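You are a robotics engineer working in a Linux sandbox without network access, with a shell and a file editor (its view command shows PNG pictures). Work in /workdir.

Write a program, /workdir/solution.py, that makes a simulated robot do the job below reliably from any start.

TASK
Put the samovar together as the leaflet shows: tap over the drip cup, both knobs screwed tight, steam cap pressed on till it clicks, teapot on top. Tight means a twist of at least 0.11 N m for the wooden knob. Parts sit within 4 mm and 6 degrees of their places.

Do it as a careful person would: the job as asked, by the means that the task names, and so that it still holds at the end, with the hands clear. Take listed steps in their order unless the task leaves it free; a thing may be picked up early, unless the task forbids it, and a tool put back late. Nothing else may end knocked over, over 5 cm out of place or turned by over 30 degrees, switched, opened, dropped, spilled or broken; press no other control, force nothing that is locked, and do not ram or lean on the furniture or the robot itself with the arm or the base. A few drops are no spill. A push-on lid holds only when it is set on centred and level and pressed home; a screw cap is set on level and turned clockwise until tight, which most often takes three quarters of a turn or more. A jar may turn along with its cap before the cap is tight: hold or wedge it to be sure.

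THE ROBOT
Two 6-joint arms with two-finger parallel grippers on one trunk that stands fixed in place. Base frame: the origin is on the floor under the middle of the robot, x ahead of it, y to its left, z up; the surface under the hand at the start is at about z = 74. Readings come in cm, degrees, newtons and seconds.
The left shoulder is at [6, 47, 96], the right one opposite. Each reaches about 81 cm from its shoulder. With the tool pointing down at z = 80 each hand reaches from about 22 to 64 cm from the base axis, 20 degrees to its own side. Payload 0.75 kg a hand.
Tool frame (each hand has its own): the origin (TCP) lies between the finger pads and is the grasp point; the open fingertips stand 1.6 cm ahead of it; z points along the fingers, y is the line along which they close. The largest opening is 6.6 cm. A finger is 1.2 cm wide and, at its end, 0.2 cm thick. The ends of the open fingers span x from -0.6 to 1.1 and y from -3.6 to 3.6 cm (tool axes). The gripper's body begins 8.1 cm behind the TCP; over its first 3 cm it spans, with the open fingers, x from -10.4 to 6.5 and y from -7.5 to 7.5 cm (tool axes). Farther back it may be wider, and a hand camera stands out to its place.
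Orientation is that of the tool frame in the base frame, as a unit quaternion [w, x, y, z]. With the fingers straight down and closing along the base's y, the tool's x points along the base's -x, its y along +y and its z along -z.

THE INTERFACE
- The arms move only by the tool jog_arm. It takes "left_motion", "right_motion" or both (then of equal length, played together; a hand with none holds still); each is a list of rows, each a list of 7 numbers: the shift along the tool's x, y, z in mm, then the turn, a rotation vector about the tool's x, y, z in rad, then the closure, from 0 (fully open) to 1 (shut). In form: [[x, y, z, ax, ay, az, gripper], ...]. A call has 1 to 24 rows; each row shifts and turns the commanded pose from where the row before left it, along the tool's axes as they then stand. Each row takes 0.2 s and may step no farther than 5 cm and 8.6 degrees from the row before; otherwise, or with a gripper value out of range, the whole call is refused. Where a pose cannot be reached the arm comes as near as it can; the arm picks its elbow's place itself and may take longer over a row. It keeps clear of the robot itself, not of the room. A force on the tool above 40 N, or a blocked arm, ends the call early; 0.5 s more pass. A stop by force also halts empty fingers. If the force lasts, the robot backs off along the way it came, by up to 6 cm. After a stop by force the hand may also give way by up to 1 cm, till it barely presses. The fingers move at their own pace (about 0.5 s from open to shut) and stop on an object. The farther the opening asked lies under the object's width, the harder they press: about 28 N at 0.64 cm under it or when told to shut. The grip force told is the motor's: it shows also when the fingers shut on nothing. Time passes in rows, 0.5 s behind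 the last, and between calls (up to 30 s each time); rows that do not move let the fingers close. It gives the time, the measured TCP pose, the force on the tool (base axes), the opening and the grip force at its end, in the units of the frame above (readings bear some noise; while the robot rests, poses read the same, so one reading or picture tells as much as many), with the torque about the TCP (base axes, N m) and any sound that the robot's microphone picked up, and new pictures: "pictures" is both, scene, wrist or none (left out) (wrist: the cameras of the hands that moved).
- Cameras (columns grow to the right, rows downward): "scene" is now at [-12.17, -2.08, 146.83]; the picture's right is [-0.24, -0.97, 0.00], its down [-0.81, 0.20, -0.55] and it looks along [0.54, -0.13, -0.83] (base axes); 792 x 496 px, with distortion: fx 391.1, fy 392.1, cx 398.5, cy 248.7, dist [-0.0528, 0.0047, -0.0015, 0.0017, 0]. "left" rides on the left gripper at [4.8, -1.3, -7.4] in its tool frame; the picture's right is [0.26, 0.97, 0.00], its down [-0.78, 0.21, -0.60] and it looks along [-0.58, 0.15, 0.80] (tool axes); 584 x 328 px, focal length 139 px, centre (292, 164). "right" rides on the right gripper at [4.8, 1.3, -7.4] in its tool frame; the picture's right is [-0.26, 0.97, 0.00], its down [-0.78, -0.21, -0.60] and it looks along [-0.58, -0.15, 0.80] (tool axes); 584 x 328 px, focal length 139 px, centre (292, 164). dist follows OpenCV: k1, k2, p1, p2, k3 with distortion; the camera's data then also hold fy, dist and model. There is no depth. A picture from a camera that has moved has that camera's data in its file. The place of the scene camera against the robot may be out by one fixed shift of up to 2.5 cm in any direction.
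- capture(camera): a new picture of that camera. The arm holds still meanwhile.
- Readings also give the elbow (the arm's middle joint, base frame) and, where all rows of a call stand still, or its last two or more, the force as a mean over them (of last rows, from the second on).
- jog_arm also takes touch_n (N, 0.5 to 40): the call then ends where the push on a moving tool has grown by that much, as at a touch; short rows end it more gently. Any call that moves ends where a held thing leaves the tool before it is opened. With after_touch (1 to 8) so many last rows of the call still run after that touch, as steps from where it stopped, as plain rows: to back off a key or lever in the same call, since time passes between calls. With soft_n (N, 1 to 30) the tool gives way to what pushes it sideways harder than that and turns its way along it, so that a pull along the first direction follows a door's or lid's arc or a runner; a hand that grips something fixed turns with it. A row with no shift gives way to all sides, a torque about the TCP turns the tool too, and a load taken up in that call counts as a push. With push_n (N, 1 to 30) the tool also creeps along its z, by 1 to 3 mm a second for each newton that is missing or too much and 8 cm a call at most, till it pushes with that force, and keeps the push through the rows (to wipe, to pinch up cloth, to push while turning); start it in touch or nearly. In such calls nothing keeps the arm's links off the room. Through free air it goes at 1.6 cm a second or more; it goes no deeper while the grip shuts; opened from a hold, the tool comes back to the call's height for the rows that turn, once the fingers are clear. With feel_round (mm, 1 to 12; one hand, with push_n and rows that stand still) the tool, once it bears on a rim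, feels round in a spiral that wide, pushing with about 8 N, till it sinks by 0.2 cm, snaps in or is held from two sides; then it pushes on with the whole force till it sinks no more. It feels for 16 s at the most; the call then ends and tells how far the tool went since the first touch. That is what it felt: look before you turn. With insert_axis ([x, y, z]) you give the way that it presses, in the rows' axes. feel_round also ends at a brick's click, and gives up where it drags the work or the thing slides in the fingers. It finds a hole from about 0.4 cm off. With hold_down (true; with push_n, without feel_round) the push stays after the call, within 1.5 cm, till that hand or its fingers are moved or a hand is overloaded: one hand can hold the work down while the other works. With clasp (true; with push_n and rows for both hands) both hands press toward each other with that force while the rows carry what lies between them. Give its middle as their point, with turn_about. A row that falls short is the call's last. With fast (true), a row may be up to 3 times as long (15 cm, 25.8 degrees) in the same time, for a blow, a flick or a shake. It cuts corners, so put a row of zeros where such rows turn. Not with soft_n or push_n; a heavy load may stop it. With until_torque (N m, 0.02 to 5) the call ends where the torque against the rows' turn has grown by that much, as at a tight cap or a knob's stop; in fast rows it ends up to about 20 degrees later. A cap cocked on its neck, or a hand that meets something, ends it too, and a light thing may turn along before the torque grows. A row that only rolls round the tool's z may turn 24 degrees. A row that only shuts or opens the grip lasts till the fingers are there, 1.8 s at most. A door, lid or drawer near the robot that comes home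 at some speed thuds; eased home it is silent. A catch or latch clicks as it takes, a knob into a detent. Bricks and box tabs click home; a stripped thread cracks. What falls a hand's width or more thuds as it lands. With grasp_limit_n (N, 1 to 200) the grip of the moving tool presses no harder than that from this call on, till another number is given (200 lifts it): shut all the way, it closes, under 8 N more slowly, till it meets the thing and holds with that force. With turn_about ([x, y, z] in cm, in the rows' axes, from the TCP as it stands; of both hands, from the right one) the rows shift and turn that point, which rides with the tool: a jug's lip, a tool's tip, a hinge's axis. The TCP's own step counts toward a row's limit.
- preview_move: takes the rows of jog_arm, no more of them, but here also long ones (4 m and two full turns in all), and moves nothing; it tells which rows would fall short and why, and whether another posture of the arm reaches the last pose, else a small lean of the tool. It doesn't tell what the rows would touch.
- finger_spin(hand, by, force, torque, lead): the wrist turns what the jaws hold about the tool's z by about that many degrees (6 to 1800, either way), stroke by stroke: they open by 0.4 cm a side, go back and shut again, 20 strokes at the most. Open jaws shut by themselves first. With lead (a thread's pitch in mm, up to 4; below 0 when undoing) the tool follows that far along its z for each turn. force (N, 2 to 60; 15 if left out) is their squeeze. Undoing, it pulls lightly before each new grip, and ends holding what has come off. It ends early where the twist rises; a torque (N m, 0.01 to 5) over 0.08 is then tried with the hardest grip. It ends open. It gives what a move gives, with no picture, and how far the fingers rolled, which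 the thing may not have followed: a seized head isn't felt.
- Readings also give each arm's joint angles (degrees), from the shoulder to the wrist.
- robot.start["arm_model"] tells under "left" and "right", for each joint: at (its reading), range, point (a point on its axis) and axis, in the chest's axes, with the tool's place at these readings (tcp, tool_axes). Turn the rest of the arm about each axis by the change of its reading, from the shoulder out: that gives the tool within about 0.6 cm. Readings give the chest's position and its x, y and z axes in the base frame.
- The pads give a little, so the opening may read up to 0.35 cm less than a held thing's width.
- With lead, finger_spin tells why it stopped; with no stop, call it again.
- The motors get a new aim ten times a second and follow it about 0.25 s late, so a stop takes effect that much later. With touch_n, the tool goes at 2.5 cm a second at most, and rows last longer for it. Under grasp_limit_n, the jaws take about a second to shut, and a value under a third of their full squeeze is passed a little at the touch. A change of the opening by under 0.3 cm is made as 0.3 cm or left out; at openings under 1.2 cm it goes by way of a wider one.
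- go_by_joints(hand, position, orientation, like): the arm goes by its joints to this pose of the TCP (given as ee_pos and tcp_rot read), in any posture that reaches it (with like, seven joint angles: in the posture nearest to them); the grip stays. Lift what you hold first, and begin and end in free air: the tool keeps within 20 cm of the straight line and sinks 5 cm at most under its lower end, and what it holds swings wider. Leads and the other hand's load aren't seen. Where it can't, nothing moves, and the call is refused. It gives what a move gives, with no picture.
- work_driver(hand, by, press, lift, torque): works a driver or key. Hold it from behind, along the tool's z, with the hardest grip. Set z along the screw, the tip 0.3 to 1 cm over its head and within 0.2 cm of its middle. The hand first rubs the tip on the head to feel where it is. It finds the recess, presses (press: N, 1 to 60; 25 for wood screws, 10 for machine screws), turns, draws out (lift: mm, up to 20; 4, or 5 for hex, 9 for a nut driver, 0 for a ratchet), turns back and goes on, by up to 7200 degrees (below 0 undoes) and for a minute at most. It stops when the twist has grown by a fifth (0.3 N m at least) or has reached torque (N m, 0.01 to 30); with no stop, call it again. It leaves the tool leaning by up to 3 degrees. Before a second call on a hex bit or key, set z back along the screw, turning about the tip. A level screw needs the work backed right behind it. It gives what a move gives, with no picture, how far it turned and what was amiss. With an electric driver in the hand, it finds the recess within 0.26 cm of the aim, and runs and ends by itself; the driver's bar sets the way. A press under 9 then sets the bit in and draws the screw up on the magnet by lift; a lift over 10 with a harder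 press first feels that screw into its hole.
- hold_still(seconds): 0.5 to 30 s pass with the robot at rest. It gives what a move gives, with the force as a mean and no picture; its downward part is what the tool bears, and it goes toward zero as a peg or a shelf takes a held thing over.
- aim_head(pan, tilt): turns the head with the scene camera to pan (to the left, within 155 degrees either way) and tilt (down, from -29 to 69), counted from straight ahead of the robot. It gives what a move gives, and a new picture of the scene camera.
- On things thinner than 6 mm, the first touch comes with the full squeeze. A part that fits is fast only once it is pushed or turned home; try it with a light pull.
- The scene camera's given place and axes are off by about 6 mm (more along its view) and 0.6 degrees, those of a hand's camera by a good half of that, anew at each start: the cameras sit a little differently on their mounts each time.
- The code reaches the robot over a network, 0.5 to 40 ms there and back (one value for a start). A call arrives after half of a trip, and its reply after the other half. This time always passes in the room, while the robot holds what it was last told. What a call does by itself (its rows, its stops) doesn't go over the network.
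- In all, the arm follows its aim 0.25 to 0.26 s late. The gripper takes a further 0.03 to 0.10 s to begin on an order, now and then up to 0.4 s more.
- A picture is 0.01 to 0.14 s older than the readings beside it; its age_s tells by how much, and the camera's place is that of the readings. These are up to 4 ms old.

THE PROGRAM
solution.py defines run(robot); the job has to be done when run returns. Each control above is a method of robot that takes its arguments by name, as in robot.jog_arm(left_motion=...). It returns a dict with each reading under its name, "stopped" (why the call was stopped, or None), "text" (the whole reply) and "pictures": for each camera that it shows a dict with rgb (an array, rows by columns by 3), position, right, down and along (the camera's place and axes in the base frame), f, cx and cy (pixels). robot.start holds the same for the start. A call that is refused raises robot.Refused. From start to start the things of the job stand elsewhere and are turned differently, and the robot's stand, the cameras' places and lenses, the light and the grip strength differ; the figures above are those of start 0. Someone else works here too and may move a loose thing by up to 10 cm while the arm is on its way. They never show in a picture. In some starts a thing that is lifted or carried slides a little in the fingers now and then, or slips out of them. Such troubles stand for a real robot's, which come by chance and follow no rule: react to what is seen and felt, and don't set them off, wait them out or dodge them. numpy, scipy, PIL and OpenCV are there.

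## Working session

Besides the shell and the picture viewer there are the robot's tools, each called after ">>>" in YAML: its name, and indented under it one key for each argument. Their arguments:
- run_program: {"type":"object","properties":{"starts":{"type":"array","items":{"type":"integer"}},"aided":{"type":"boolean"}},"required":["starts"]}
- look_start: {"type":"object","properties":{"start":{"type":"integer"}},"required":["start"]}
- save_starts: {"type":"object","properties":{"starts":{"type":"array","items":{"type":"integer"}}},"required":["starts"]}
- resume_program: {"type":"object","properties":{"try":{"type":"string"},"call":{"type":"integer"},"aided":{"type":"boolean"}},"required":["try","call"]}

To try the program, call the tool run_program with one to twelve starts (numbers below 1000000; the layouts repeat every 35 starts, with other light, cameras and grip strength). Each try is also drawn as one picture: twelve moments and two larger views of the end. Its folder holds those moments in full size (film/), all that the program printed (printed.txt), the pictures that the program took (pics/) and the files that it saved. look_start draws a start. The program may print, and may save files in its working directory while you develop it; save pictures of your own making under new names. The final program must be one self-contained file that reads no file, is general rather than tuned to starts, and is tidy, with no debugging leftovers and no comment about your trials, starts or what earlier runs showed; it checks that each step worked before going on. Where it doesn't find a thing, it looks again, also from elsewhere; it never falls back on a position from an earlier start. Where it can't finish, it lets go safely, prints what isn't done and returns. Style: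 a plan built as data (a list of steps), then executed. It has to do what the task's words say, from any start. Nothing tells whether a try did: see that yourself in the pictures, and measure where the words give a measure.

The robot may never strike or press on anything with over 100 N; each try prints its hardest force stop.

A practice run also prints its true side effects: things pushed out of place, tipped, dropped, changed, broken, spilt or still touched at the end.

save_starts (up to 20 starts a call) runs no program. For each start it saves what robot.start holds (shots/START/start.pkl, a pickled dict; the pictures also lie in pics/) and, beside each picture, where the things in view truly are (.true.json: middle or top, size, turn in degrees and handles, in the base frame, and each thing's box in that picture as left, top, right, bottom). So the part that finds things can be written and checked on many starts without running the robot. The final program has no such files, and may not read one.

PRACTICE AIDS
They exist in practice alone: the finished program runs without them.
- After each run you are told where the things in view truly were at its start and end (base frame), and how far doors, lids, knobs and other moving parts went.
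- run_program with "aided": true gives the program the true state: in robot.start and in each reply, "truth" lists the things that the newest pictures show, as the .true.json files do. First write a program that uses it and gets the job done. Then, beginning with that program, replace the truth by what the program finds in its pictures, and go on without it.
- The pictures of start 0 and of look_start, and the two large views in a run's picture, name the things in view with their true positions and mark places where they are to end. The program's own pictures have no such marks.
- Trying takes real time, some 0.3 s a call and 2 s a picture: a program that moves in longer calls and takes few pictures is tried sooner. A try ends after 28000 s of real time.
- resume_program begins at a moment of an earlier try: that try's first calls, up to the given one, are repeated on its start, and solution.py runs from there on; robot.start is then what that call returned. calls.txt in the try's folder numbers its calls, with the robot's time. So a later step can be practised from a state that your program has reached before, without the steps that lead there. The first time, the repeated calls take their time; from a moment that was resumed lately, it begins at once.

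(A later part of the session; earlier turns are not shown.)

```bash
cd /workdir/dev; cat src/65_room.py src/70_arm.py src/75_grips.py
```

```text
# ---------------------------------------------------------------- room

PLATFORM_FRONT, PLATFORM_TOP = 18., 83.3


def shape_gaps(shape, points):
    """Distances from points in a shape's own frame to its solid."""
    x, y, radius, bottom, top, bore = shape.solid.T
    reach = np.hypot(points[..., :1] - x, points[..., 1:2] - y)
    out = np.maximum(reach - radius, bore - reach)
    up = np.maximum(points[..., 2:] - top, bottom - points[..., 2:])
    return np.where((out > 0) & (up > 0), np.hypot(out, up), np.maximum(out, up)).min(-1)


def shape_balls(shape):
    """Balls on the rims and walls of a shape's drums."""
    return np.array([(x + (radius - .2) * np.cos(angle), y + (radius - .2) * np.sin(angle), z, .2)
                     for x, y, radius, bottom, top, _ in shape.solid
                     for angle in np.linspace(0, 2 * np.pi, int(3 + 2.5 * radius), endpoint=False)
                     for z in np.linspace(bottom + .2, top - .2, int(1.7 + (top - bottom) / 3))])


def clearance(points, radii, things, fixtures=True, enough=4.):
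    """The least gap from each set of balls to things (shape, pose) and to the table and the robot's platform."""
    gaps = np.full(points.shape[:-1], 99.)
    if fixtures:
        ahead, above = points[..., 0] - PLATFORM_FRONT, points[..., 2] - PLATFORM_TOP
        gaps = np.minimum(points[..., 2] - TABLE, np.maximum(ahead, above))
    for shape, pose in things:
        middle = pose[:3, 3] + pose[:3, 2] * shape.height / 2
        near = norm(points - middle, axis=-1) < np.hypot(shape.radius, shape.height / 2) + radii + enough
        if near.any():
            gaps[near] = np.minimum(gaps[near], shape_gaps(shape, apply(inv(pose), points[near])))
    return np.minimum((gaps - radii).min(-1), enough)


class Route:
    """Ways for an arm, with the balls on its tool, from one set of joint angles to another among things.

    A way is a list of stretches, each a row of joint angles that the arm passes without a halt.
    """

    def __init__(self, hand, start, goal, balls, things):
        self.hand, self.start, self.goal, self.balls, self.things = hand, start, goal, balls, things
        self.ends = chain(hand, np.array([start, goal]))[-1]
        self.end_gaps = clearance(*arm_balls(hand, np.array([start, goal]), balls), things, enough=2.5) - .3
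        self.shortfalls = {}

    def needed(self, joints):
        """The gap to keep; less near an end that has less."""
        distances = norm(chain(self.hand, joints)[-1][..., None, :3, 3] - self.ends[:, :3, 3], axis=-1)
        return np.minimum((self.end_gaps + .3 * distances).min(-1), 2.5)

    def shortfall(self, start, end):
        key = start.tobytes() + end.tobytes()
        if key not in self.shortfalls:
            joints = np.linspace(start, end, int(abs((end - start) * JOINT_SWEEP).sum() / 1.5) + 2)
            self.shortfalls[key] = (self.needed(joints) - clearance(*arm_balls(self.hand, joints, self.balls), self.things)).max(initial=0)
        return self.shortfalls[key]

    def short_way(self):
        """The shortest clear way with at most one corner over each end; None if there is none."""
        def corners(tool):
            inward = unit((SHOULDERS[self.hand] - tool[:3, 3]) * [1, 1, 0])
            tools = [shift(inward * back + Z * up) @ tool for up in (0, 4, 8, 13, 19, 26) for back in (0, 4, 10, 18)]
            return [[]] + [[corner] for corner in solve(self.hand, np.array(tools[1:])) if leeway(corner) > -3]

        paths = [[self.start, *first, *second, self.goal] for first, second in itertools.product(*map(corners, self.ends))]
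        paths.sort(key=lambda path: norm(np.diff(path, axis=0) * JOINT_SWEEP, axis=1).sum() + 3 * len(path))
        best, least = None, .7
        for path in paths:
            legs = list(zip(path, path[1:]))
            if least and all(self.shortfall(*leg) < least for leg in legs[::2] + legs[1::2]):
                best, least = [np.linspace(*leg, 9) for leg in legs], max(self.shortfall(*leg) for leg in legs)
        return best

    def safe_way(self, risk):
        """The clear way with the least risk, which is told for tool poses; if it can, it keeps the load from tipping."""
        steps = strides(chain(self.hand, np.linspace(self.start, self.goal, 9))[-1])
        shares = np.linspace(0, 1, int(max(norm(steps[:, :2].sum(0)) / 3, norm(steps[:, 3:], axis=1).sum() / .2)) + 3)
        first, last = self.ends
        *_, sine, cosine = Rotation.from_matrix(last[:3, :3] @ first[:3, :3].T).as_quat()
        twist = np.degrees(steps[:, 5].sum())
        twist += wrap(np.degrees(2 * np.arctan2(sine, cosine)) - twist)
        tipping = between(first, turn(Z, -twist) @ last)
        level = np.array([turn(Z, twist * share) @ nudge(first, tipping * share) for share in shares])
        for tools in (level, chain(self.hand, np.linspace(self.start, self.goal, len(shares)))[-1]):
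            path = self.thread(tools, risk)
            if len(path) and all(self.shortfall(*leg) < .7 for leg in zip(path, path[1:])):
                say('  safe way', tools is level)  #dev
                return [path]
        say('  NO safe way')  #dev
        return None

    def thread(self, tools, risk):
        """The joint angles of the cheapest way through a grid of places round the straight line, with the tool turned as in tools."""
        first, last = self.ends[:, :3, 3]
        count = int(abs(last[2] - first[2]) / 3) + 2
        levels = np.sort(np.r_[np.linspace(first[2], last[2], count), max(first[2], last[2]) + np.arange(3, 19, 3)])
        sideways = np.outer(np.arange(-15, 16, 3), turn(Z, heading(last - first))[:3, 1])
        grid = np.tile(tools[:, None, None], (1, len(sideways), len(levels), 1, 1))
        grid[..., :3, 3] = np.linspace(first, last, len(tools))[:, None, None] + sideways[:, None]
        grid[..., 2, 3] = levels
        joints = solve(self.hand, grid)
        costs = np.ravel([risk(poses) + self.crowding(angles) for poses, angles in zip(grid, joints)])
        cells, joints = np.indices(grid.shape[:3]).reshape(3, -1).T, joints.reshape(-1, 6)
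        pairs = cKDTree(cells).query_pairs(1.8, output_type='ndarray')
        pairs = pairs[np.isfinite(costs[pairs]).all(1) & (np.ptp(joints[pairs], axis=1).max(1) < 40)]
        graph = csr_matrix((costs[pairs].sum(1) * norm(np.ptp(cells[pairs], axis=1), axis=1), pairs.T), (len(costs),) * 2)
        source, target = (norm(grid - end, axis=(-1, -2)).argmin() for end in self.ends)
        onward, nodes = csgraph.dijkstra(graph, False, target, True)[1], [source]
        while onward[nodes[-1]] >= 0:
            nodes.append(onward[nodes[-1]])
        path = joints[nodes]
        path[1:-1] = (path[:-2] + 2 * path[1:-1] + path[2:]) / 4
        return path if len(path) > 1 else []

    def crowding(self, joints):
        """What speaks against these joint angles for their nearness to things and to the joints' limits."""
        balls, needed, slack = arm_balls(self.hand, joints, self.balls), self.needed(joints), leeway(joints)
        spare = clearance(*balls, self.things, False, 6) - needed
        free = (spare > 0) & (clearance(*balls, []) > needed - .4) & (slack > min(leeway(self.start), leeway(self.goal), 0) - 3)
        return np.where(free, 12 * np.exp(-spare.clip(0) / 1.2) + 3 * np.exp(-slack.clip(0) / 5), np.inf)
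# ---------------------------------------------------------------- arm

SAG = np.array([0, -.1, -.5, -.1, .17, 0])  # degrees by which each joint rests off its aim
FRICTION = np.array([.15, .23, .3, .2, .15, .2])  # degrees by which it trails its aim
SAG_PER_TORQUE = np.array([0, .19, .29, .5, .3, 0])
FRICTION_PER_TORQUE = np.array([0, .09, .02, 0, 0, 0])
HEAVY = 4.5  # N of load from which the arm goes slowly, and bears no more while it slides a thing
BEARING = 14.  # N of upward force that tell of a touch, whatever the friction
JUMP = np.array([.07, .1, .12, .16, .14, .12])  # scatter of the place where a joint sticks again


class Trouble(Exception):
    """Something went wrong that a new try may mend."""


class Arm:
    """Moves one arm, making up for the sag and the friction of its joints."""

    def __init__(self, hand, call, belief):
        self.hand, self.call, self.belief = hand, call, belief
        self.closure = self.load = self.upthrust = 0.
        self.lose_aim()

    @property
    def joints(self):
        return self.belief.joints[self.hand]

    @property
    def tool(self):
        return self.belief.pose(self.hand)

    def aims_for(self, wanted, ways=0):
        """The aims that bring the joints to these readings from the sides given, or hold them there."""
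        strain = torques(self.hand, wanted, self.load)
        friction = np.diff(self.lags, axis=0)[0] / 2 + FRICTION_PER_TORQUE * abs(strain)
        return wanted - self.lags.mean(0) - SAG_PER_TORQUE * strain + ways * friction

    def lose_aim(self):
        """After a stop the commanded pose is known only roughly, and the lags learnt on the way may be wrong."""
        self.aim, self.adrift = self.joints, True
        self.lags = np.array([SAG - FRICTION, SAG + FRICTION])

    def jump(self, joints):
        """Command these joints outright; only for free air."""
        tool = chain(self.hand, joints)[-1]
        self.call('go_by_joints', hand=self.hand, position=tool[:3, 3].tolist(),
                  orientation=np.roll(Rotation.from_matrix(tool[:3, :3]).as_quat(), 1).tolist(),
                  like=np.insert(joints * READING_SIGNS[self.hand], 2, 0).tolist())
        self.aim, self.adrift = joints, False

    def send(self, aims, **options):
        """Play one row for each set of joint aims."""
        aims = np.clip(aims, *END_STOPS)
        lead = int(abs((aims[0] - self.aim) * JOINT_SWEEP)[:3].sum() / 4)
        if lead:
            self.send(np.linspace(self.aim, aims[0], lead + 2)[1:-1])
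        tools = chain(self.hand, np.vstack([self.aim, aims]))[-1]
        steps = inv(tools[:-1]) @ tools[1:]
        rows = np.c_[steps[:, :3, 3] * 10, Rotation.from_matrix(steps[:, :3, :3]).as_rotvec(), [self.closure] * len(steps)]
        reply = self.call('jog_arm', **{self.hand + '_motion': rows.tolist()}, **options)
        self.aim, self.upthrust = aims[-1], reply.get(self.hand + '_mean force', reply[self.hand + '_contact_force'])[2]
        if reply['stopped']:
            self.lose_aim()
            raise Trouble(f"the {self.hand} arm was stopped: {reply['stopped']}")
        return reply

    def follow(self, wanted, moving=None, free=True):
        """Pass through these joint readings, a row each. In free air the lags are learnt from the outcome."""
        steps = np.diff(np.vstack([self.joints, wanted]), axis=0)
        way = abs(steps).sum(0)
        ways = np.sign(steps) * (way > .1 if moving is None else moving)
        aims = self.aims_for(wanted, ways)
        self.send(np.vstack([aims, aims[-1]]))
        if free:
            miss = np.clip(self.joints - wanted[-1], -2, 2) * .7
            self.lags += miss * np.array([ways[-1] > 0, ways[-1] < 0]) + miss * (way > 3) * np.array([ways[-1] < 0, ways[-1] > 0])
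            band = np.clip(np.diff(self.lags, axis=0)[0] / 2, .3 * FRICTION, 2 * FRICTION + .3)
            self.lags = np.where(ways[-1] > 0, self.lags[0] + band, self.lags[1] - band) + np.array([-band, band])

    def travel(self, stretches):
        """Pass along rows of joint readings, easing in and out of each."""
        if self.adrift:
            self.jump(self.aim)
        for stretch in stretches:
            steps = strides(chain(self.hand, stretch)[-1])
            gone = np.r_[0, np.maximum(norm(steps[:, :3], axis=1) / 3.6, norm(steps[:, 3:], axis=1) / .1).cumsum()]
            rows = int(gone[-1] * (3 if self.load > HEAVY else 1.5)) + 2
            pieces = rows // 24 + 1
            for piece in range(pieces):
                marks = gone[-1] * (piece + eased(min(rows // pieces + 1, 23))) / pieces
                self.follow(np.array([np.interp(marks, gone, angles) for angles in stretch.T]).T)

    def glide(self, tool, pace=.8, free=True):
        """Go straight to a true pose nearby, by about pace cm a row."""
        start, step = self.tool, between(self.tool, tool)
        rows = min(int(max(norm(step[:3]), 15 * norm(step[3:])) / pace) + 1, 23)
        wanted = np.array([self.belief.readings_for(self.hand, nudge(start, step * share)) for share in eased(rows)])
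        if abs(np.diff(np.vstack([self.joints, wanted]), axis=0)).max() > 12:
            raise Trouble('a straight move would swing the arm')
        self.follow(wanted, free=free)

    def settle(self, tool, point=(0, 0, 0), across=.08, up=.15, tries=12):
        """Inch on till a point of the tool's frame lies where this pose puts it, stirring few joints each time."""
        weights = 1 / np.r_[across, across, up, np.radians([.7] * 3)]
        for _ in range(tries):
            miss = between(self.tool @ shift(point), tool @ shift(point)) * weights
            if max(norm(miss[:2]), abs(miss[2]), norm(miss[3:])) < 1 or self.upthrust > BEARING:
                return
            slopes = self.belief.slopes(self.hand, (self.tool @ shift(point))[:3, 3])
            slopes = slopes[:, self.belief.slots[self.hand]][:, LASTING] * weights[:, None]
            choices = []
            for moving in np.array(list(itertools.product((0, 1), repeat=6))[1:]):
                used = slopes * moving
                change = np.linalg.solve(used.T @ used + .3 * np.eye(6), used.T @ miss)
                choices.append((norm(used @ change - miss) ** 2 + .5 * norm(used * JUMP) ** 2, change, moving))
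            _, change, moving = min(choices, key=lambda choice: choice[0])
            before = self.joints  #dev
            self.follow(self.joints[None] + change, moving)
            say('      inch', miss / weights * [1, 1, 1, 57, 57, 57], 'want', change, 'got', self.joints - before)  #dev

    def before_dip(self, tool, height):
        """The pose about so high over this one from which a dip leads to it."""
        slopes = jacobian(chain(self.hand, solve(self.hand, tool)))[:, 1]
        return nudge(tool, slopes * height / slopes[2])

    def dip(self, drop, resistance=6.):
        """Sink by the shoulder alone, which strays least. False: the hand met resistance (N) before that."""
        start, aim = self.tool[2, 3], self.aims_for(self.joints, np.eye(6)[1])
        asked, forces, behind = 0., [], []
        while start - self.tool[2, 3] < drop:
            asked += .2
            self.send(np.array([self.lowered(aim, asked)] * 3))
            forces.append(self.upthrust)
            behind.append(asked - start + self.tool[2, 3])
            say(f'      dip {asked:.1f} {start - self.tool[2, 3]:.2f} F {forces[-1]}')  #dev
            if len(forces) > 2 and forces[-1] - np.median(forces[:-2]) > resistance and behind[-1] > behind[-3] + .2 or behind[-1] > 1.6:
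                return False
        return True

    def lowered(self, aim, drop):
        """These aims with the shoulder's changed so that the tool sinks by drop."""
        return aim - np.eye(6)[1] * drop / jacobian(chain(self.hand, self.joints))[2, 1]

    def roll(self, angle, others=None, **options):
        """Turn the last joint alone; where other aims are given for the rest, these are taken up with its first few degrees."""
        if others is not None:
            self.send(np.r_[others, np.clip(angle, self.aim[5] - 6, self.aim[5] + 6)][None])
        rows = int(np.ceil(abs(angle - self.aim[5]) / 23 - 1e-6))
        if rows:
            self.send(np.linspace(self.aim, np.r_[self.aim[:5], angle], rows + 1)[1:], **options)

    def bear(self, load, joints=None):
        """Change smoothly to bearing this load, where the arm is or at the given readings."""
        self.load = load
        aim = self.aims_for(self.joints if joints is None else joints)
        rows = min(int(norm((aim - self.aim) * JOINT_SWEEP) / .7) + 1, 22)
        self.send(np.vstack([np.linspace(self.aim, aim, rows + 1)[1:], aim, aim]))

    def set_fingers(self, opening, **options):
        """Open or shut the fingers; returns the opening that they reach."""
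        self.closure = float(np.clip(1 - opening / WIDEST, 0, 1))
        return self.send(np.array([self.aim] * 3), **options)[self.hand + '_width']


def eased(count):
    shares = np.arange(1, count + 1) / count
    return shares * shares * (3 - 2 * shares)
# ---------------------------------------------------------------- grips

Grips = namedtuple('Grips', 'tools width opening rise load drawback')
ANY_TURN, ONE_WAY, UPRIGHT = tuple(range(0, 360, 15)), (0,), shift(0, 0, TABLE)
FLATS = ANY_TURN[1::2]  # the round parts have twelve sides, and keep their turn only in a grip on two of these
NO_LIFTING = 99.  # the load of a grip that serves only to slide or turn a part
# turns: those that leave the part as it was; rests: the ways in which it may be laid out; falls: those in which it may land
Part = namedtuple('Part', 'shape tone turns grips rests falls', defaults=[[UPRIGHT], []])


def grips(shape, places, width, opening, azimuths=ONE_WAY, tilts=(0, 10, 20, 30, 40, 48, 54), load=0., pad=PAD, drawback=0., headroom=3.5):
    """Tool poses in a part's frame that put the pads on both sides of a place, along its y, and clear the part."""
    tilts = sorted({sign * tilt for tilt in tilts for sign in (1, -1)})
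    tools = np.array([turn(Z, azimuth) @ place @ turn(Y, tilt) @ DOWN @ shift(-pad)
                      for place in places for azimuth in azimuths for tilt in tilts])
    balls = hand_balls(opening)
    tools = tools[clearance(apply(tools, balls[:, :3]), balls[:, 3], [(shape, np.eye(4))], False) > .02]
    return Grips(tools, width, opening, shape.height - places[0][2, 3] + headroom, load, drawback)


def across(shape, z, width, opening, **options):
    return grips(shape, [shift(0, 0, z)], width, opening, **options)


def on_wall(shape, radius, z, width, opening, **options):
    return grips(shape, [shift(0, radius, z), shift(0, -radius, z)], width, opening, **options)


def lying(height, axis, tilt):
    return shift(0, 0, TABLE + height) @ turn(axis, tilt)


ALL_ROUND = (0, 15, 35, 45, 55, 70, 90, 110, 125, 135, 143)
KNOB_PART = Part(KNOB, 'brown', ANY_TURN, [
    across(KNOB, 2.3, 2.5, 4.4, tilts=ALL_ROUND, pad=PAD * Z),
    grips(KNOB, [shift(0, 0, 1.8) @ turn(X, side) for side in (90, -90)], 3.6, 5.4, tilts=(0,), pad=.9 * Z)],
    rests=[UPRIGHT, lying(1.26, Y, 92)])
KEY_PART = Part(KEY, 'brass', (0, 180), [
    across(KEY, 4.6, .54, 2.8, tilts=(0, 10, 20, 30, 40, 48, 54, 75)),
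    across(KEY, 4.5, 3.2, 5., azimuths=(90,), tilts=(48, 54, 100), pad=np.array([.3, 0, 1.25]), drawback=4.)],
    falls=[lying(1.35, X, 99.5), lying(.44, Y, 75)])
CAP_PART = Part(CAP, 'brass', ANY_TURN, [across(CAP, 1.2, 1.9, 3.8, tilts=(0, 10, 20, 30, 40, 48, 54, 70, 90, 110, 135))],
                falls=[lying(.94, Y, 89), lying(1.79, Y, 135.5)])
PARTS = {
    'leaflet': Part(LEAFLET, 'white', ONE_WAY, []),
    'urn': Part(URN, 'brass', ONE_WAY, [across(URN, 15.8, 4.8, WIDEST, azimuths=FLATS, load=6.8),
                                        across(URN, 17.2, 4.8, WIDEST, azimuths=FLATS, tilts=(0, 15, 30), load=NO_LIFTING)]),
    'foot': Part(FOOT, 'brass', ONE_WAY, [on_wall(FOOT, 3.9, 5.1, .6, 2.6, azimuths=FLATS, load=3.),
                                          on_wall(FOOT, 3.9, 5.8, .6, 2.6, azimuths=FLATS, load=3., drawback=2.)]),
    'ring lid': Part(LID, 'brass', ONE_WAY, [across(LID, 2.25, 5.8, WIDEST, azimuths=FLATS, load=2., headroom=5.)]),
    'teapot': Part(TEAPOT, 'white', ONE_WAY, [across(TEAPOT, 7.8, 5.45, WIDEST, azimuths=FLATS, load=1.5)]),
    'crown': Part(CROWN, 'brass', ANY_TURN, [on_wall(CROWN, 4.15, 4.3, .25, 2., load=.8)]),
    'key block': Part(BLOCK, 'wood', (0, 180), []),
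    'grate': Part(GRATE, 'black', ANY_TURN, [across(GRATE, 1.7, 1.2, 3., load=.8)]),
    'teapot lid': Part(TEAPOT_LID, 'white', ANY_TURN, [across(TEAPOT_LID, 2.5, 1.56, 3.4)]),
    'ash pan': Part(PAN, 'steel', ANY_TURN, [across(PAN, 1.4, 1.1, 2.4, tilts=(0, 8, 16)), across(PAN, 1.3, 5.2, WIDEST)]),
    'tap key': KEY_PART,
    'first knob': KNOB_PART,
    'second knob': KNOB_PART,
    'steam cap': CAP_PART,
}
```

```bash
cd /workdir/dev; cat src/77_finder.py src/78_plan.py src/80_rig.py
```

```text
# ---------------------------------------------------------------- finder

PLAIN = 1.  # likeness and share of marks, added, from which a part counts as found


def tones(picture):
    """Masks of a picture by material, judged against the green of the table, and the stretch that the table covers."""
    rgb = cv2.GaussianBlur(picture.rgb, (0, 0), .6) + 4
    green = (rgb[..., 1] > 1.17 * rgb[..., 0]) & (rgb[..., 1] > rgb[..., 2]) & (picture.free > 0)
    ratio = np.log(rgb / np.median(rgb[green if green.any() else ~green], 0))
    light = ratio[..., 1]
    red, blue = ratio[..., 0] - light, ratio[..., 2] - light
    grey, black = (red > .14) & (red < .6) & (blue > -.05), (light < -.55) & (blue > -.25) & (red + blue > .1) & (red < .5)
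    table = (red < .14) & (abs(blue) < .3) & (light < .4) & ~black & (picture.free > 0)
    _, labels, sizes, _ = cv2.connectedComponentsWithStats(cv2.erode(table.astype(np.uint8), np.ones((3, 3))))
    stretch = np.isin(labels, 1 + np.flatnonzero(sizes[1:, 4] > sizes[1:, 4].max(initial=0) / 6)).astype(np.uint8)
    if stretch.any():
        cv2.fillConvexPoly(stretch, cv2.convexHull(cv2.findNonZero(stretch)), 1)
    return {'table': table, 'stretch': stretch, 'black': black,
            'steel': grey & (abs(light) < .6), 'white': grey & (light > .35),
            'brass': (blue < -.45) & (red > .1) & (red < .8 - .3 * (blue + .45)),
            'brown': (red > .5) & (light < -.1) & (blue > -1.2), 'wood': (red > .45) & (light > -.3) & (abs(blue + .45) < .35)}


def hide_platform(picture):
    pixels = np.indices(picture.free.shape[::-1]).T
    picture.free[picture.on_level(pixels, PLATFORM_TOP)[:, 0].reshape(picture.free.shape) < PLATFORM_FRONT - .5] = 0


def values_at(image, picture, points):
    """An image's values where points show; 0 where they don't."""
    pixels = picture.project(points)
    shown = picture.sees(pixels)
    column, row = np.moveaxis(np.rint(pixels * shown[..., None]).astype(int), -1, 0)
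    return image[row, column] * shown


def hulls(picture, shape, pose, margin=0.):
    """The outlines, in pixels, of a shape's drums that lie ahead of the camera."""
    circle = turn(Z, range(0, 360, 30))[:, :3, 0]
    drums = [apply(pose, np.vstack([circle * (radius + margin) + (x, y, z) for z in (bottom - margin, top + margin)]))
             for x, y, radius, bottom, top, _ in shape.solid]
    drums = [drum[(drum - picture.pose[:3, 3]) @ picture.pose[:3, 2] > 1] for drum in drums]
    return [cv2.convexHull(np.rint(picture.project(drum).clip(-3e3, 3e3)).astype(np.int32)) for drum in drums if len(drum)]


def covered(picture, things):
    """A copy of the picture without the things (shape, pose) that are accounted for."""
    rest = copy.copy(picture)
    rest.free = picture.free.copy()
    for shape, pose in things:
        for hull in hulls(picture, shape, pose, .3):
            cv2.fillConvexPoly(rest.free, hull, 0)
    return rest


def likeness(picture, masks, part, pose):
    """How well a part's silhouette is filled with its material and surrounded by table; at most 1."""
    layers = np.zeros((3, *picture.free.shape), np.uint8)
    for layer, margin in zip(layers, (-.1, .15, .8 + part.shape.radius / 15)):
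        for hull in hulls(picture, part.shape, pose, margin):
            cv2.fillConvexPoly(layer, hull, 1)
    left, top, width, height = cv2.boundingRect(layers[2])
    box = np.s_[top:top + height, left:left + width]
    inside, edge, near, free = (image[box] > 0 for image in (*layers, picture.free))
    own, other = masks[part.tone][box], ~masks['table'][box]
    if (inside & free).sum() < .55 * inside.sum() + 5 or not (near & ~edge & free).any():
        return -1.
    return (.6 * own + .4 * other)[inside & free].mean() - (.6 * own + .6 * other)[near & ~edge & free].mean() - .3 * (~free[inside]).mean()


def candidates(picture, masks, part, rest, middle, span):
    """Poses on the table within span of middle at which a part would show in its own colour."""
    shape, centre = part.shape, apply(rest, part.shape.height / 2 * Z[None])
    pitch = np.clip(shape.radius / 5, .4, 1)
    places = np.mgrid[-span:span:pitch, -span:span:pitch, :1].reshape(3, -1).T + [*middle, 0]
    places = places[(places[:, 0] > PLATFORM_FRONT - 2) & (places[:, 0] < 85) & (abs(places[:, 1]) < 65)]
    fill = cv2.blur(((.7 * masks[part.tone] + .3 * ~masks['table']) * masks['stretch']).astype(np.float32), (3, 3))
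    core = centre * Z + np.vstack([np.eye(3), -np.eye(3)]) * min(shape.radius / 2, 4)
    places = places[values_at(fill, picture, core + places[:, None]).mean(1) > .3]
    period = 360 / len(part.turns) if lean(rest) < 1 else 360
    yaws = np.arange(0, period if period > 15 and shape is not LID else 1, min(80 / shape.radius, 22.5))
    poses = np.concatenate([placed_at(places + yaw * Z, shift(-centre[0, :2], 0) @ rest) for yaw in yaws])
    points = shape_balls(shape)[:, :3]
    merits = values_at(fill, picture, apply(poses, points[::len(points) // 50 + 1])).mean(1)
    middles, chosen = np.tile(places, (len(yaws), 1)), []
    for _ in range(6):
        if merits.max(initial=0) > .35:
            near = np.flatnonzero(norm(middles - middles[merits.argmax()], axis=1) < shape.radius + 1)
            near = near[np.argsort(-merits[near])]
            best_by_yaw = np.unique(near // len(places), return_index=True)[1]
            chosen += list(poses[np.union1d(near[:30:3], near[best_by_yaw * (lean(rest) > 45)])])
            merits[near] = 0
    return sorted(chosen, key=lambda pose: -likeness(picture, masks, part, pose))


def swung(shape, pose, yaw):
    """A pose turned about the vertical through the middle of the shape's axis."""
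    middle = pose[:3, 3] + pose[:3, 2] * shape.height / 2
    return shift(middle) @ turn(Z, yaw) @ shift(-middle) @ pose


def evidence(share, seen):
    """What a fit's marks say for it; those that are missing speak against it."""
    return seen * (share - .4)


def locate(picture, masks, part, rests, middle, span):
    """A part's pose on the table as fitted, and as it rests exactly; None where it doesn't show plainly."""
    def fit(start):
        pose, _, share, seen = refine(picture, part.shape, start, start, spread(1, .1, 1.5, 12))
        return likeness(picture, masks, part, pose), share, seen, pose

    found = []
    for rest in rests:
        fits = [fit(pose) for pose in candidates(picture, masks, part, rest, middle, span)[:8 if lean(rest) > 45 else 4]]
        alike, share, _, pose = max(fits, key=lambda fit: fit[0] + fit[1], default=(-1, 0, 0, None))
        if alike + share > .5 and (part.turns != ANY_TURN or lean(pose) > 45):
            if part.shape is LID:
                fits = [fit(best_turn(picture, lid_pins(), pose, 180)[0])]
            else:
                fits += [fit(swung(part.shape, pose, yaw)) for yaw in np.arange(0, 360, 15 if part.shape.radius > 6 else 30)]
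            most = max(fit[2] for fit in fits)
            alike, share, _, pose = max(fits, key=lambda fit: fit[0] + evidence(*fit[1:3]) / most)
        if alike + share > PLAIN:
            found.append((alike + share, pose, placed_at(np.array([[*pose[:2, 3], heading((pose @ inv(rest))[:3, 0])]]), rest)[0]))
        say('    locate', f'{alike:.2f} {share:.2f}', None if pose is None else pose[:3, 3])  #dev
    return max(found, key=lambda fit: fit[0])[1:] if found else None


def vanished(picture, masks, shape, pose):
    """Whether bare table shows where a thing should be."""
    inside = np.zeros_like(picture.free)
    for hull in hulls(picture, shape, pose, -.1):
        cv2.fillConvexPoly(inside, hull, 1)
    shown = inside & picture.free > 0
    return shown.sum() > .3 * inside.sum() + 10 and masks['table'][shown].mean() > .65


def table_points(picture, masks):
    """Places near enough to the camera at which it shows the table."""
    rows, columns = np.nonzero(cv2.erode((masks['table'] & masks['stretch']).astype(np.uint8), np.ones((5, 5)))[::3, ::3])
    points = picture.on_level(np.c_[np.r_[columns, 0], np.r_[rows, 0]] * 3, TABLE)[:-1]
    return points[norm(points - picture.pose[:3, 3], axis=1) < 1.7 * (picture.pose[2, 3] - TABLE), :2]


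def locate_leaflet(picture, masks):
    """The leaflet's pose, from the line on which its white face meets the table; None if there is none."""
    poses = placed_at(np.mgrid[55:95., -50:51:2, -135:-44:3].reshape(3, -1).T, shift(0, 0, TABLE))
    along = np.linspace(-20, 20, 14)
    face = apply(poses, np.array([(x, -9.65 + .45 * z, z) for x in along for z in (.5, 3)]))
    front = apply(poses, np.array([(x, -10.6, 0) for x in along] + [(x, -9, 0) for x in (-24, -22.5, 22.5, 24)]))
    merits = values_at(masks['white'], picture, face).mean(1) + values_at(masks['table'], picture, front).mean(1)
    return poses[merits.argmax()] if merits.max() > 1.3 else None
# ---------------------------------------------------------------- the plan
# Each step: a part, what it goes onto, its seat there, how deep it sinks from the first touch
# to the seat, how it is left there, and the parts that this may shift, which are checked again afterwards.

Step = namedtuple('Step', 'part onto seat depth finish disturbs', defaults=[()])
BODY = ('urn', 'tap key', 'ring lid')

PLAN = [
    Step('foot', None, (0, 0, 0), 0., 'slide'),
    Step('ash pan', 'foot', (0, 0, 2.2), 4., 'rest'),
    Step('grate', 'foot', (0, 0, 4.4), 1.8, 'rest'),
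    Step('urn', 'foot', (0, 0, 5.4), .8, 'rest'),
    Step('tap key', 'urn', (*SOCKET, 4.15), 2.35, 'drop'),
    Step('ring lid', 'urn', (0, 0, 12.4), 5., 'rest', BODY),
    Step('first knob', 'ring lid', (*STUDS[0], 1.), .8, 'screw', BODY),
    Step('second knob', 'ring lid', (*STUDS[1], 1.), .8, 'screw', BODY),
    Step('steam cap', 'ring lid', (*NIPPLE, 1.), .85, 'press', BODY),
    Step('crown', 'ring lid', (0, 0, 3.4), 2., 'rest'),
    Step('teapot', 'crown', (0, 0, 3.19), 1.3, 'centre'),
    Step('teapot lid', 'teapot', (0, 0, 7.3), .6, 'rest', ('teapot',)),
]
STEPS = {step.part: step for step in PLAN}
# ---------------------------------------------------------------- rig

PARKED = {hand: solve(hand, shift(26, SHOULDERS[hand][1], 109) @ DOWN) for hand in HANDS}
MODEL_ERROR = spread(.035, .05, .3, .3)
SLIPPED, PUSHED = spread(.6, .6, 6, 6), spread(2, .03, .2, 8)
SHOWN = .45  # the share of its marks from which a part counts as seen
SMALL = 4.  # the radius under which a picture tells little of a part in the hand or on its seat


class Rig:
    """The robot's arms and cameras, and what they have shown so far."""

    def __init__(self, robot):
        self.robot, self.belief, self.reply = robot, Belief(), robot.start
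        self.known, self.fastened, self.twins, self.handled, self.snaps = [], [], {}, set(), 0
        for hand in HANDS:
            self.belief.read(hand, read_joints(robot.start, hand))
            mount = inv(read_pose(robot.start, hand)) @ Picture(robot.start['pictures'][hand]).pose
            self.belief.enter(hand + ' camera', mount, spread(.3, .35, .25, .25), hand)
        self.arms = {hand: Arm(hand, self.call, self.belief) for hand in HANDS}

    def call(self, control, **arguments):
        try:
            self.reply = getattr(self.robot, control)(**arguments)
        except self.robot.Refused as refusal:
            raise Trouble(f'a move was refused: {refusal}') from None
        self.snaps += any(sound in (self.reply.get('heard') or '') for sound in ('snap', 'click'))
        for hand in HANDS:
            self.belief.read(hand, read_joints(self.reply, hand))
        record(self, control, arguments)  #dev
        return self.reply

    def things(self, without=()):
        return [(PARTS[name].shape, self.belief.pose(name)) for name in self.known if name not in without]

    def play(self, name, slide, swing):
        """The covariance of a held part's slip between the pads, by so many cm and degrees."""
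        pads = self.belief.pose(self.belief.parents[name]) @ shift(PAD)
        x, y, z = pads[:3, :3].T
        swinging = one_way(np.cross(y, self.belief.pose(name)[:3, 3] - pads[:3, 3]), y) * np.radians(swing) ** 2
        return one_way(x * slide, 0, 0, 0) + one_way(z * slide, 0, 0, 0) + swinging

    def picture(self, source):
        """A new picture of the scene camera or of a hand's, with the robot itself masked."""
        shot = self.robot.capture(camera=source)
        record_shot(self, shot)  #dev
        picture = Picture(shot['pictures'][source], self.belief.pose(source + ' camera'))
        picture.camera = source + ' camera'
        if source in HANDS:
            for hull, side in itertools.product(FINGER_HULLS, (1, -1)):
                corners = apply(self.arms[source].tool, (np.array(hull) + Y * self.reply[source + '_width'] / 2) * [1, side, 1])
                cv2.fillConvexPoly(picture.free, cv2.convexHull(np.clip(picture.project(corners), -3e3, 3e3).astype(np.int32)), 0)
            picture.free = cv2.erode(picture.free, np.ones((5, 5)))
            picture.free[285:] = 0
        hide_platform(picture)
        balls = [ball for hand in HANDS if hand != source for ball in zip(*arm_balls(hand, self.arms[hand].joints, hand_balls(WIDEST)))]
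        return covered(picture, [(Shape(0, [], [(0, 0, radius, -radius, radius)]), shift(middle)) for middle, radius in balls])

    def calibrate(self, hand, data):
        """Learn where a hand's camera sits from a picture of its open fingers."""
        picture = Picture(data)
        picture.camera = hand + ' camera'
        self.spot(picture, hand, finger_shape(hand), needed=.6)

    def spot(self, picture, name, shape, starts=None, needed=SHOWN, slack=np.zeros((6, 6))):
        """Fit a thing from the best of starts, or near where it is believed; slack is the covariance of an unnoticed move.

        Returns the share of its marks that show, and learns from the fit if that is over needed. None: it is out of view.
        """
        picture.pose, prior = self.belief.pose(picture.camera), self.belief.pose(name)
        screens = self.things([name])
        count = len(placed_marks(picture, shape, prior, screens)[0])
        if count < 18:
            return None
        doubt = self.belief.relation(name, picture.camera)[1]
        loose = 3 * (doubt + slack) + 4 * MODEL_ERROR
        fits = [refine(picture, shape, start, prior, loose, screens)
                for start in starts or likely_poses(picture, shape, prior, doubt + slack, screens)]
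        pose, information, share, seen = max(fits, key=lambda fit: fit[2] * min(fit[3], count))
        error = MODEL_ERROR + one_way((prior - picture.pose)[:3, 3] * (.003 + .025 / shape.radius), 0, 0, 0)
        if shape is KEY:
            error = error + spin(prior, 5)
        if shape in (URN, LID, TEAPOT) and seen:
            looks, screens, turned, plain = self.find_turn(picture, name, pose, loose)
            if not plain:
                turned, error = pose, error + spin(prior, 50)
            elif abs(turn_from(prior, turned)) > 1.5 + 2.5 * np.degrees(np.sqrt(doubt[5, 5])):
                slack = slack + spin(prior, turn_from(prior, turned))
                loose = 3 * (doubt + slack) + 4 * MODEL_ERROR
            say('    turn', name, plain, f'{turn_from(prior, turned):.1f}')  #dev
            pose, information, share, seen = refine(picture, looks, turned, prior, loose, screens, ROUNDS[2:])
        step = between(prior, pose)
        surprise = step @ inv(loose) @ step
        trace_spot(self, picture, picture.camera, name, shape, screens, pose, step, share, seen, count, surprise, share > needed and seen > .6 * count and surprise < 12)  #dev
        if seen < .6 * count or surprise > 12:
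            return 0.
        if share > needed:
            blur = inv(np.eye(6) + information @ error)
            if slack.any():
                self.belief.loosen(name, slack)
            self.belief.learn(name, picture.camera, blur @ information, blur @ (information + inv(loose)) @ step)
        return share

    def find_turn(self, picture, name, pose, doubt):
        """For a nearly round part: the shape to fit, what may hide it, its pose as best turned, and whether plainly so."""
        shape = PARTS[name].shape
        if shape is not LID:
            return shape, self.things([name]), *best_fitted_turn(picture, shape, pose, self.things([name]))
        knobs = [knob for knob in self.fastened if STEPS[knob].finish == 'screw']
        studs, screens = [STEPS[knob].seat[:2] for knob in knobs], self.things([name, *knobs])
        turned, plain = best_turn(picture, lid_pins(studs), pose, np.clip(80 * np.sqrt(doubt[5, 5]), 16, 50), screens)
        if plain:
            return lid_pins(studs, LID_RINGS.edges), screens, turned, True
        return LID_RINGS, self.things([name]), pose, False

    def weigh_twin(self, picture, name):
        """Gather evidence on whether a part on the table stands as believed or the other way round."""
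        shape, pose = PARTS[name].shape, self.belief.pose(name)
        picture.pose, poses = self.belief.pose(picture.camera), [pose, swung(shape, pose, 180)]
        if shape is LID:
            poses[1] = best_turn(picture, lid_pins(), poses[1], 165, self.things([name]))[0]
        fits = [refine(picture, shape, start, start, spread(.5, .1, 1, 3), self.things([name]))[2:] for start in poses]
        if max(share for share, _ in fits) > .45:
            self.twins[name] += evidence(*fits[0]) - evidence(*fits[1])
            say('    twin', name, self.twins[name])  #dev
        if self.twins[name] < 0:
            self.belief.enter(name, poses[1], spread(.5, .03, .2, 4))
            self.twins[name] *= -1
        if self.twins[name] > 40:
            del self.twins[name]

    def find(self, picture, name, middle=(50, 0), span=66):
        """Search a picture for a part on the table, and take it up into the belief."""
        part, picture.pose = PARTS[name], self.belief.pose(picture.camera)
        self.known = [other for other in self.known if other != name]
        say('   find', name)  #dev
        rests = part.rests + part.falls * (name in self.handled)
        found = locate(covered(picture, self.things([name, *self.belief.riders(name)])), tones(picture), part, rests, middle, span)
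        if found:
            fitted, resting = found
            faceless = part.turns == ANY_TURN and lean(resting) < 45
            self.belief.enter(name, resting, spread(2, .03, .2, .1 if faceless else 8))
            self.known = [other for other in PARTS if other in self.known or other == name]
            self.spot(picture, name, part.shape, [fitted], needed=.3)
            if part.turns == ONE_WAY or lean(resting) > 45:
                self.twins[name] = 0.
                self.weigh_twin(picture, name)
        return bool(found)

    def gone(self, picture, name, share):
        """Whether a part on the table is plainly not where it was believed."""
        shape, pose, others = PARTS[name].shape, self.belief.pose(name), self.things([name])
        if shape is FOOT and share < .1 and 'urn' not in self.belief.riders(name):
            if len(placed_marks(picture, shape, pose, others)[0]) > 60:
                return True
        return share <= SHOWN and vanished(covered(picture, others), tones(picture), shape, pose)

    def study(self, picture):
        """Learn from all parts in a picture; tells for each the share of its marks that show where it was believed."""
        eye, zoom = picture.pose[:3, 3], picture.focal[0] / 139
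        reach = {name: norm(self.belief.pose(name)[:3, 3] - eye) / zoom for name in self.known}
        order = sorted(self.known, key=lambda name: reach[name] / PARTS[name].shape.radius ** .5)
        shares = {name: self.spot(picture, name, PARTS[name].shape) for name in order if reach[name] < 25 + 5 * PARTS[name].shape.radius}
        for name, share in shares.items():
            if share is None or self.belief.parents[name]:
                continue
            if self.gone(picture, name, share):
                say('VANISHED', name)  #dev
                shares[name] = float(self.find(picture, name, self.belief.pose(name)[:2, 3], 14))
            elif name in self.twins:
                self.weigh_twin(picture, name)
        return shares

    def look(self, source, name=None):
        """Learn from a new picture; tells whether the named part shows where it was believed or nearby. None: it is out of view."""
        picture = self.picture(source)
        share = self.study(picture).get(name)
        if share is None:
            return None
        if share > SHOWN or name not in self.known:
            return bool(share > SHOWN)
        shape, parent = PARTS[name].shape, self.belief.parents[name]
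        if parent in HANDS:
            return self.spot_slipped(picture, name, share)
        if parent and shape.radius < SMALL and share > .33:
            return True
        if (self.spot(picture, name, shape, needed=.55, slack=SLIPPED if parent else PUSHED) or 0) > .55:
            return True
        return not parent and self.find(picture, name, self.belief.pose(name)[:2, 3], 14)

    def spot_slipped(self, picture, name, share):
        """Whether a held part shows better than by this share once it is taken to have slid or swung between the pads."""
        shape, pose, pads = PARTS[name].shape, self.belief.pose(name), self.belief.pose(self.belief.parents[name]) @ shift(PAD)
        slides = np.array([shift(x, 0, z) for x, z in itertools.product((-.5, 0, .5), repeat=2)])
        guesses, needed = [(shape, slides, .4, 2)], .58
        if shape is CAP:
            guesses += [(CAP_BEFORE_BRASS, slides[[4]], .1, 1), (CAP_BEFORE_BRASS, slides, .4, 2)]
        if shape.radius > SMALL:
            guesses, needed = [(shape, np.vstack([slides, turn(Y, range(-32, 33, 4))]), .4, 16)], max(share + .08, .4)
        return any((self.spot(picture, name, looks, list(pads @ slips @ inv(pads) @ pose), needed, self.play(name, slide, swing)) or 0) > needed
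                   for looks, slips, slide, swing in guesses)

    def watch(self, hand, name, creep):
        """Look at a held part, which may have crept by about so much in the fingers. False: a big one does not show."""
        self.belief.loosen(name, self.play(name, creep, 10 * creep))
        return self.look(hand, name) is not False or PARTS[name].shape.radius < SMALL or bool(self.look('scene', name))
```

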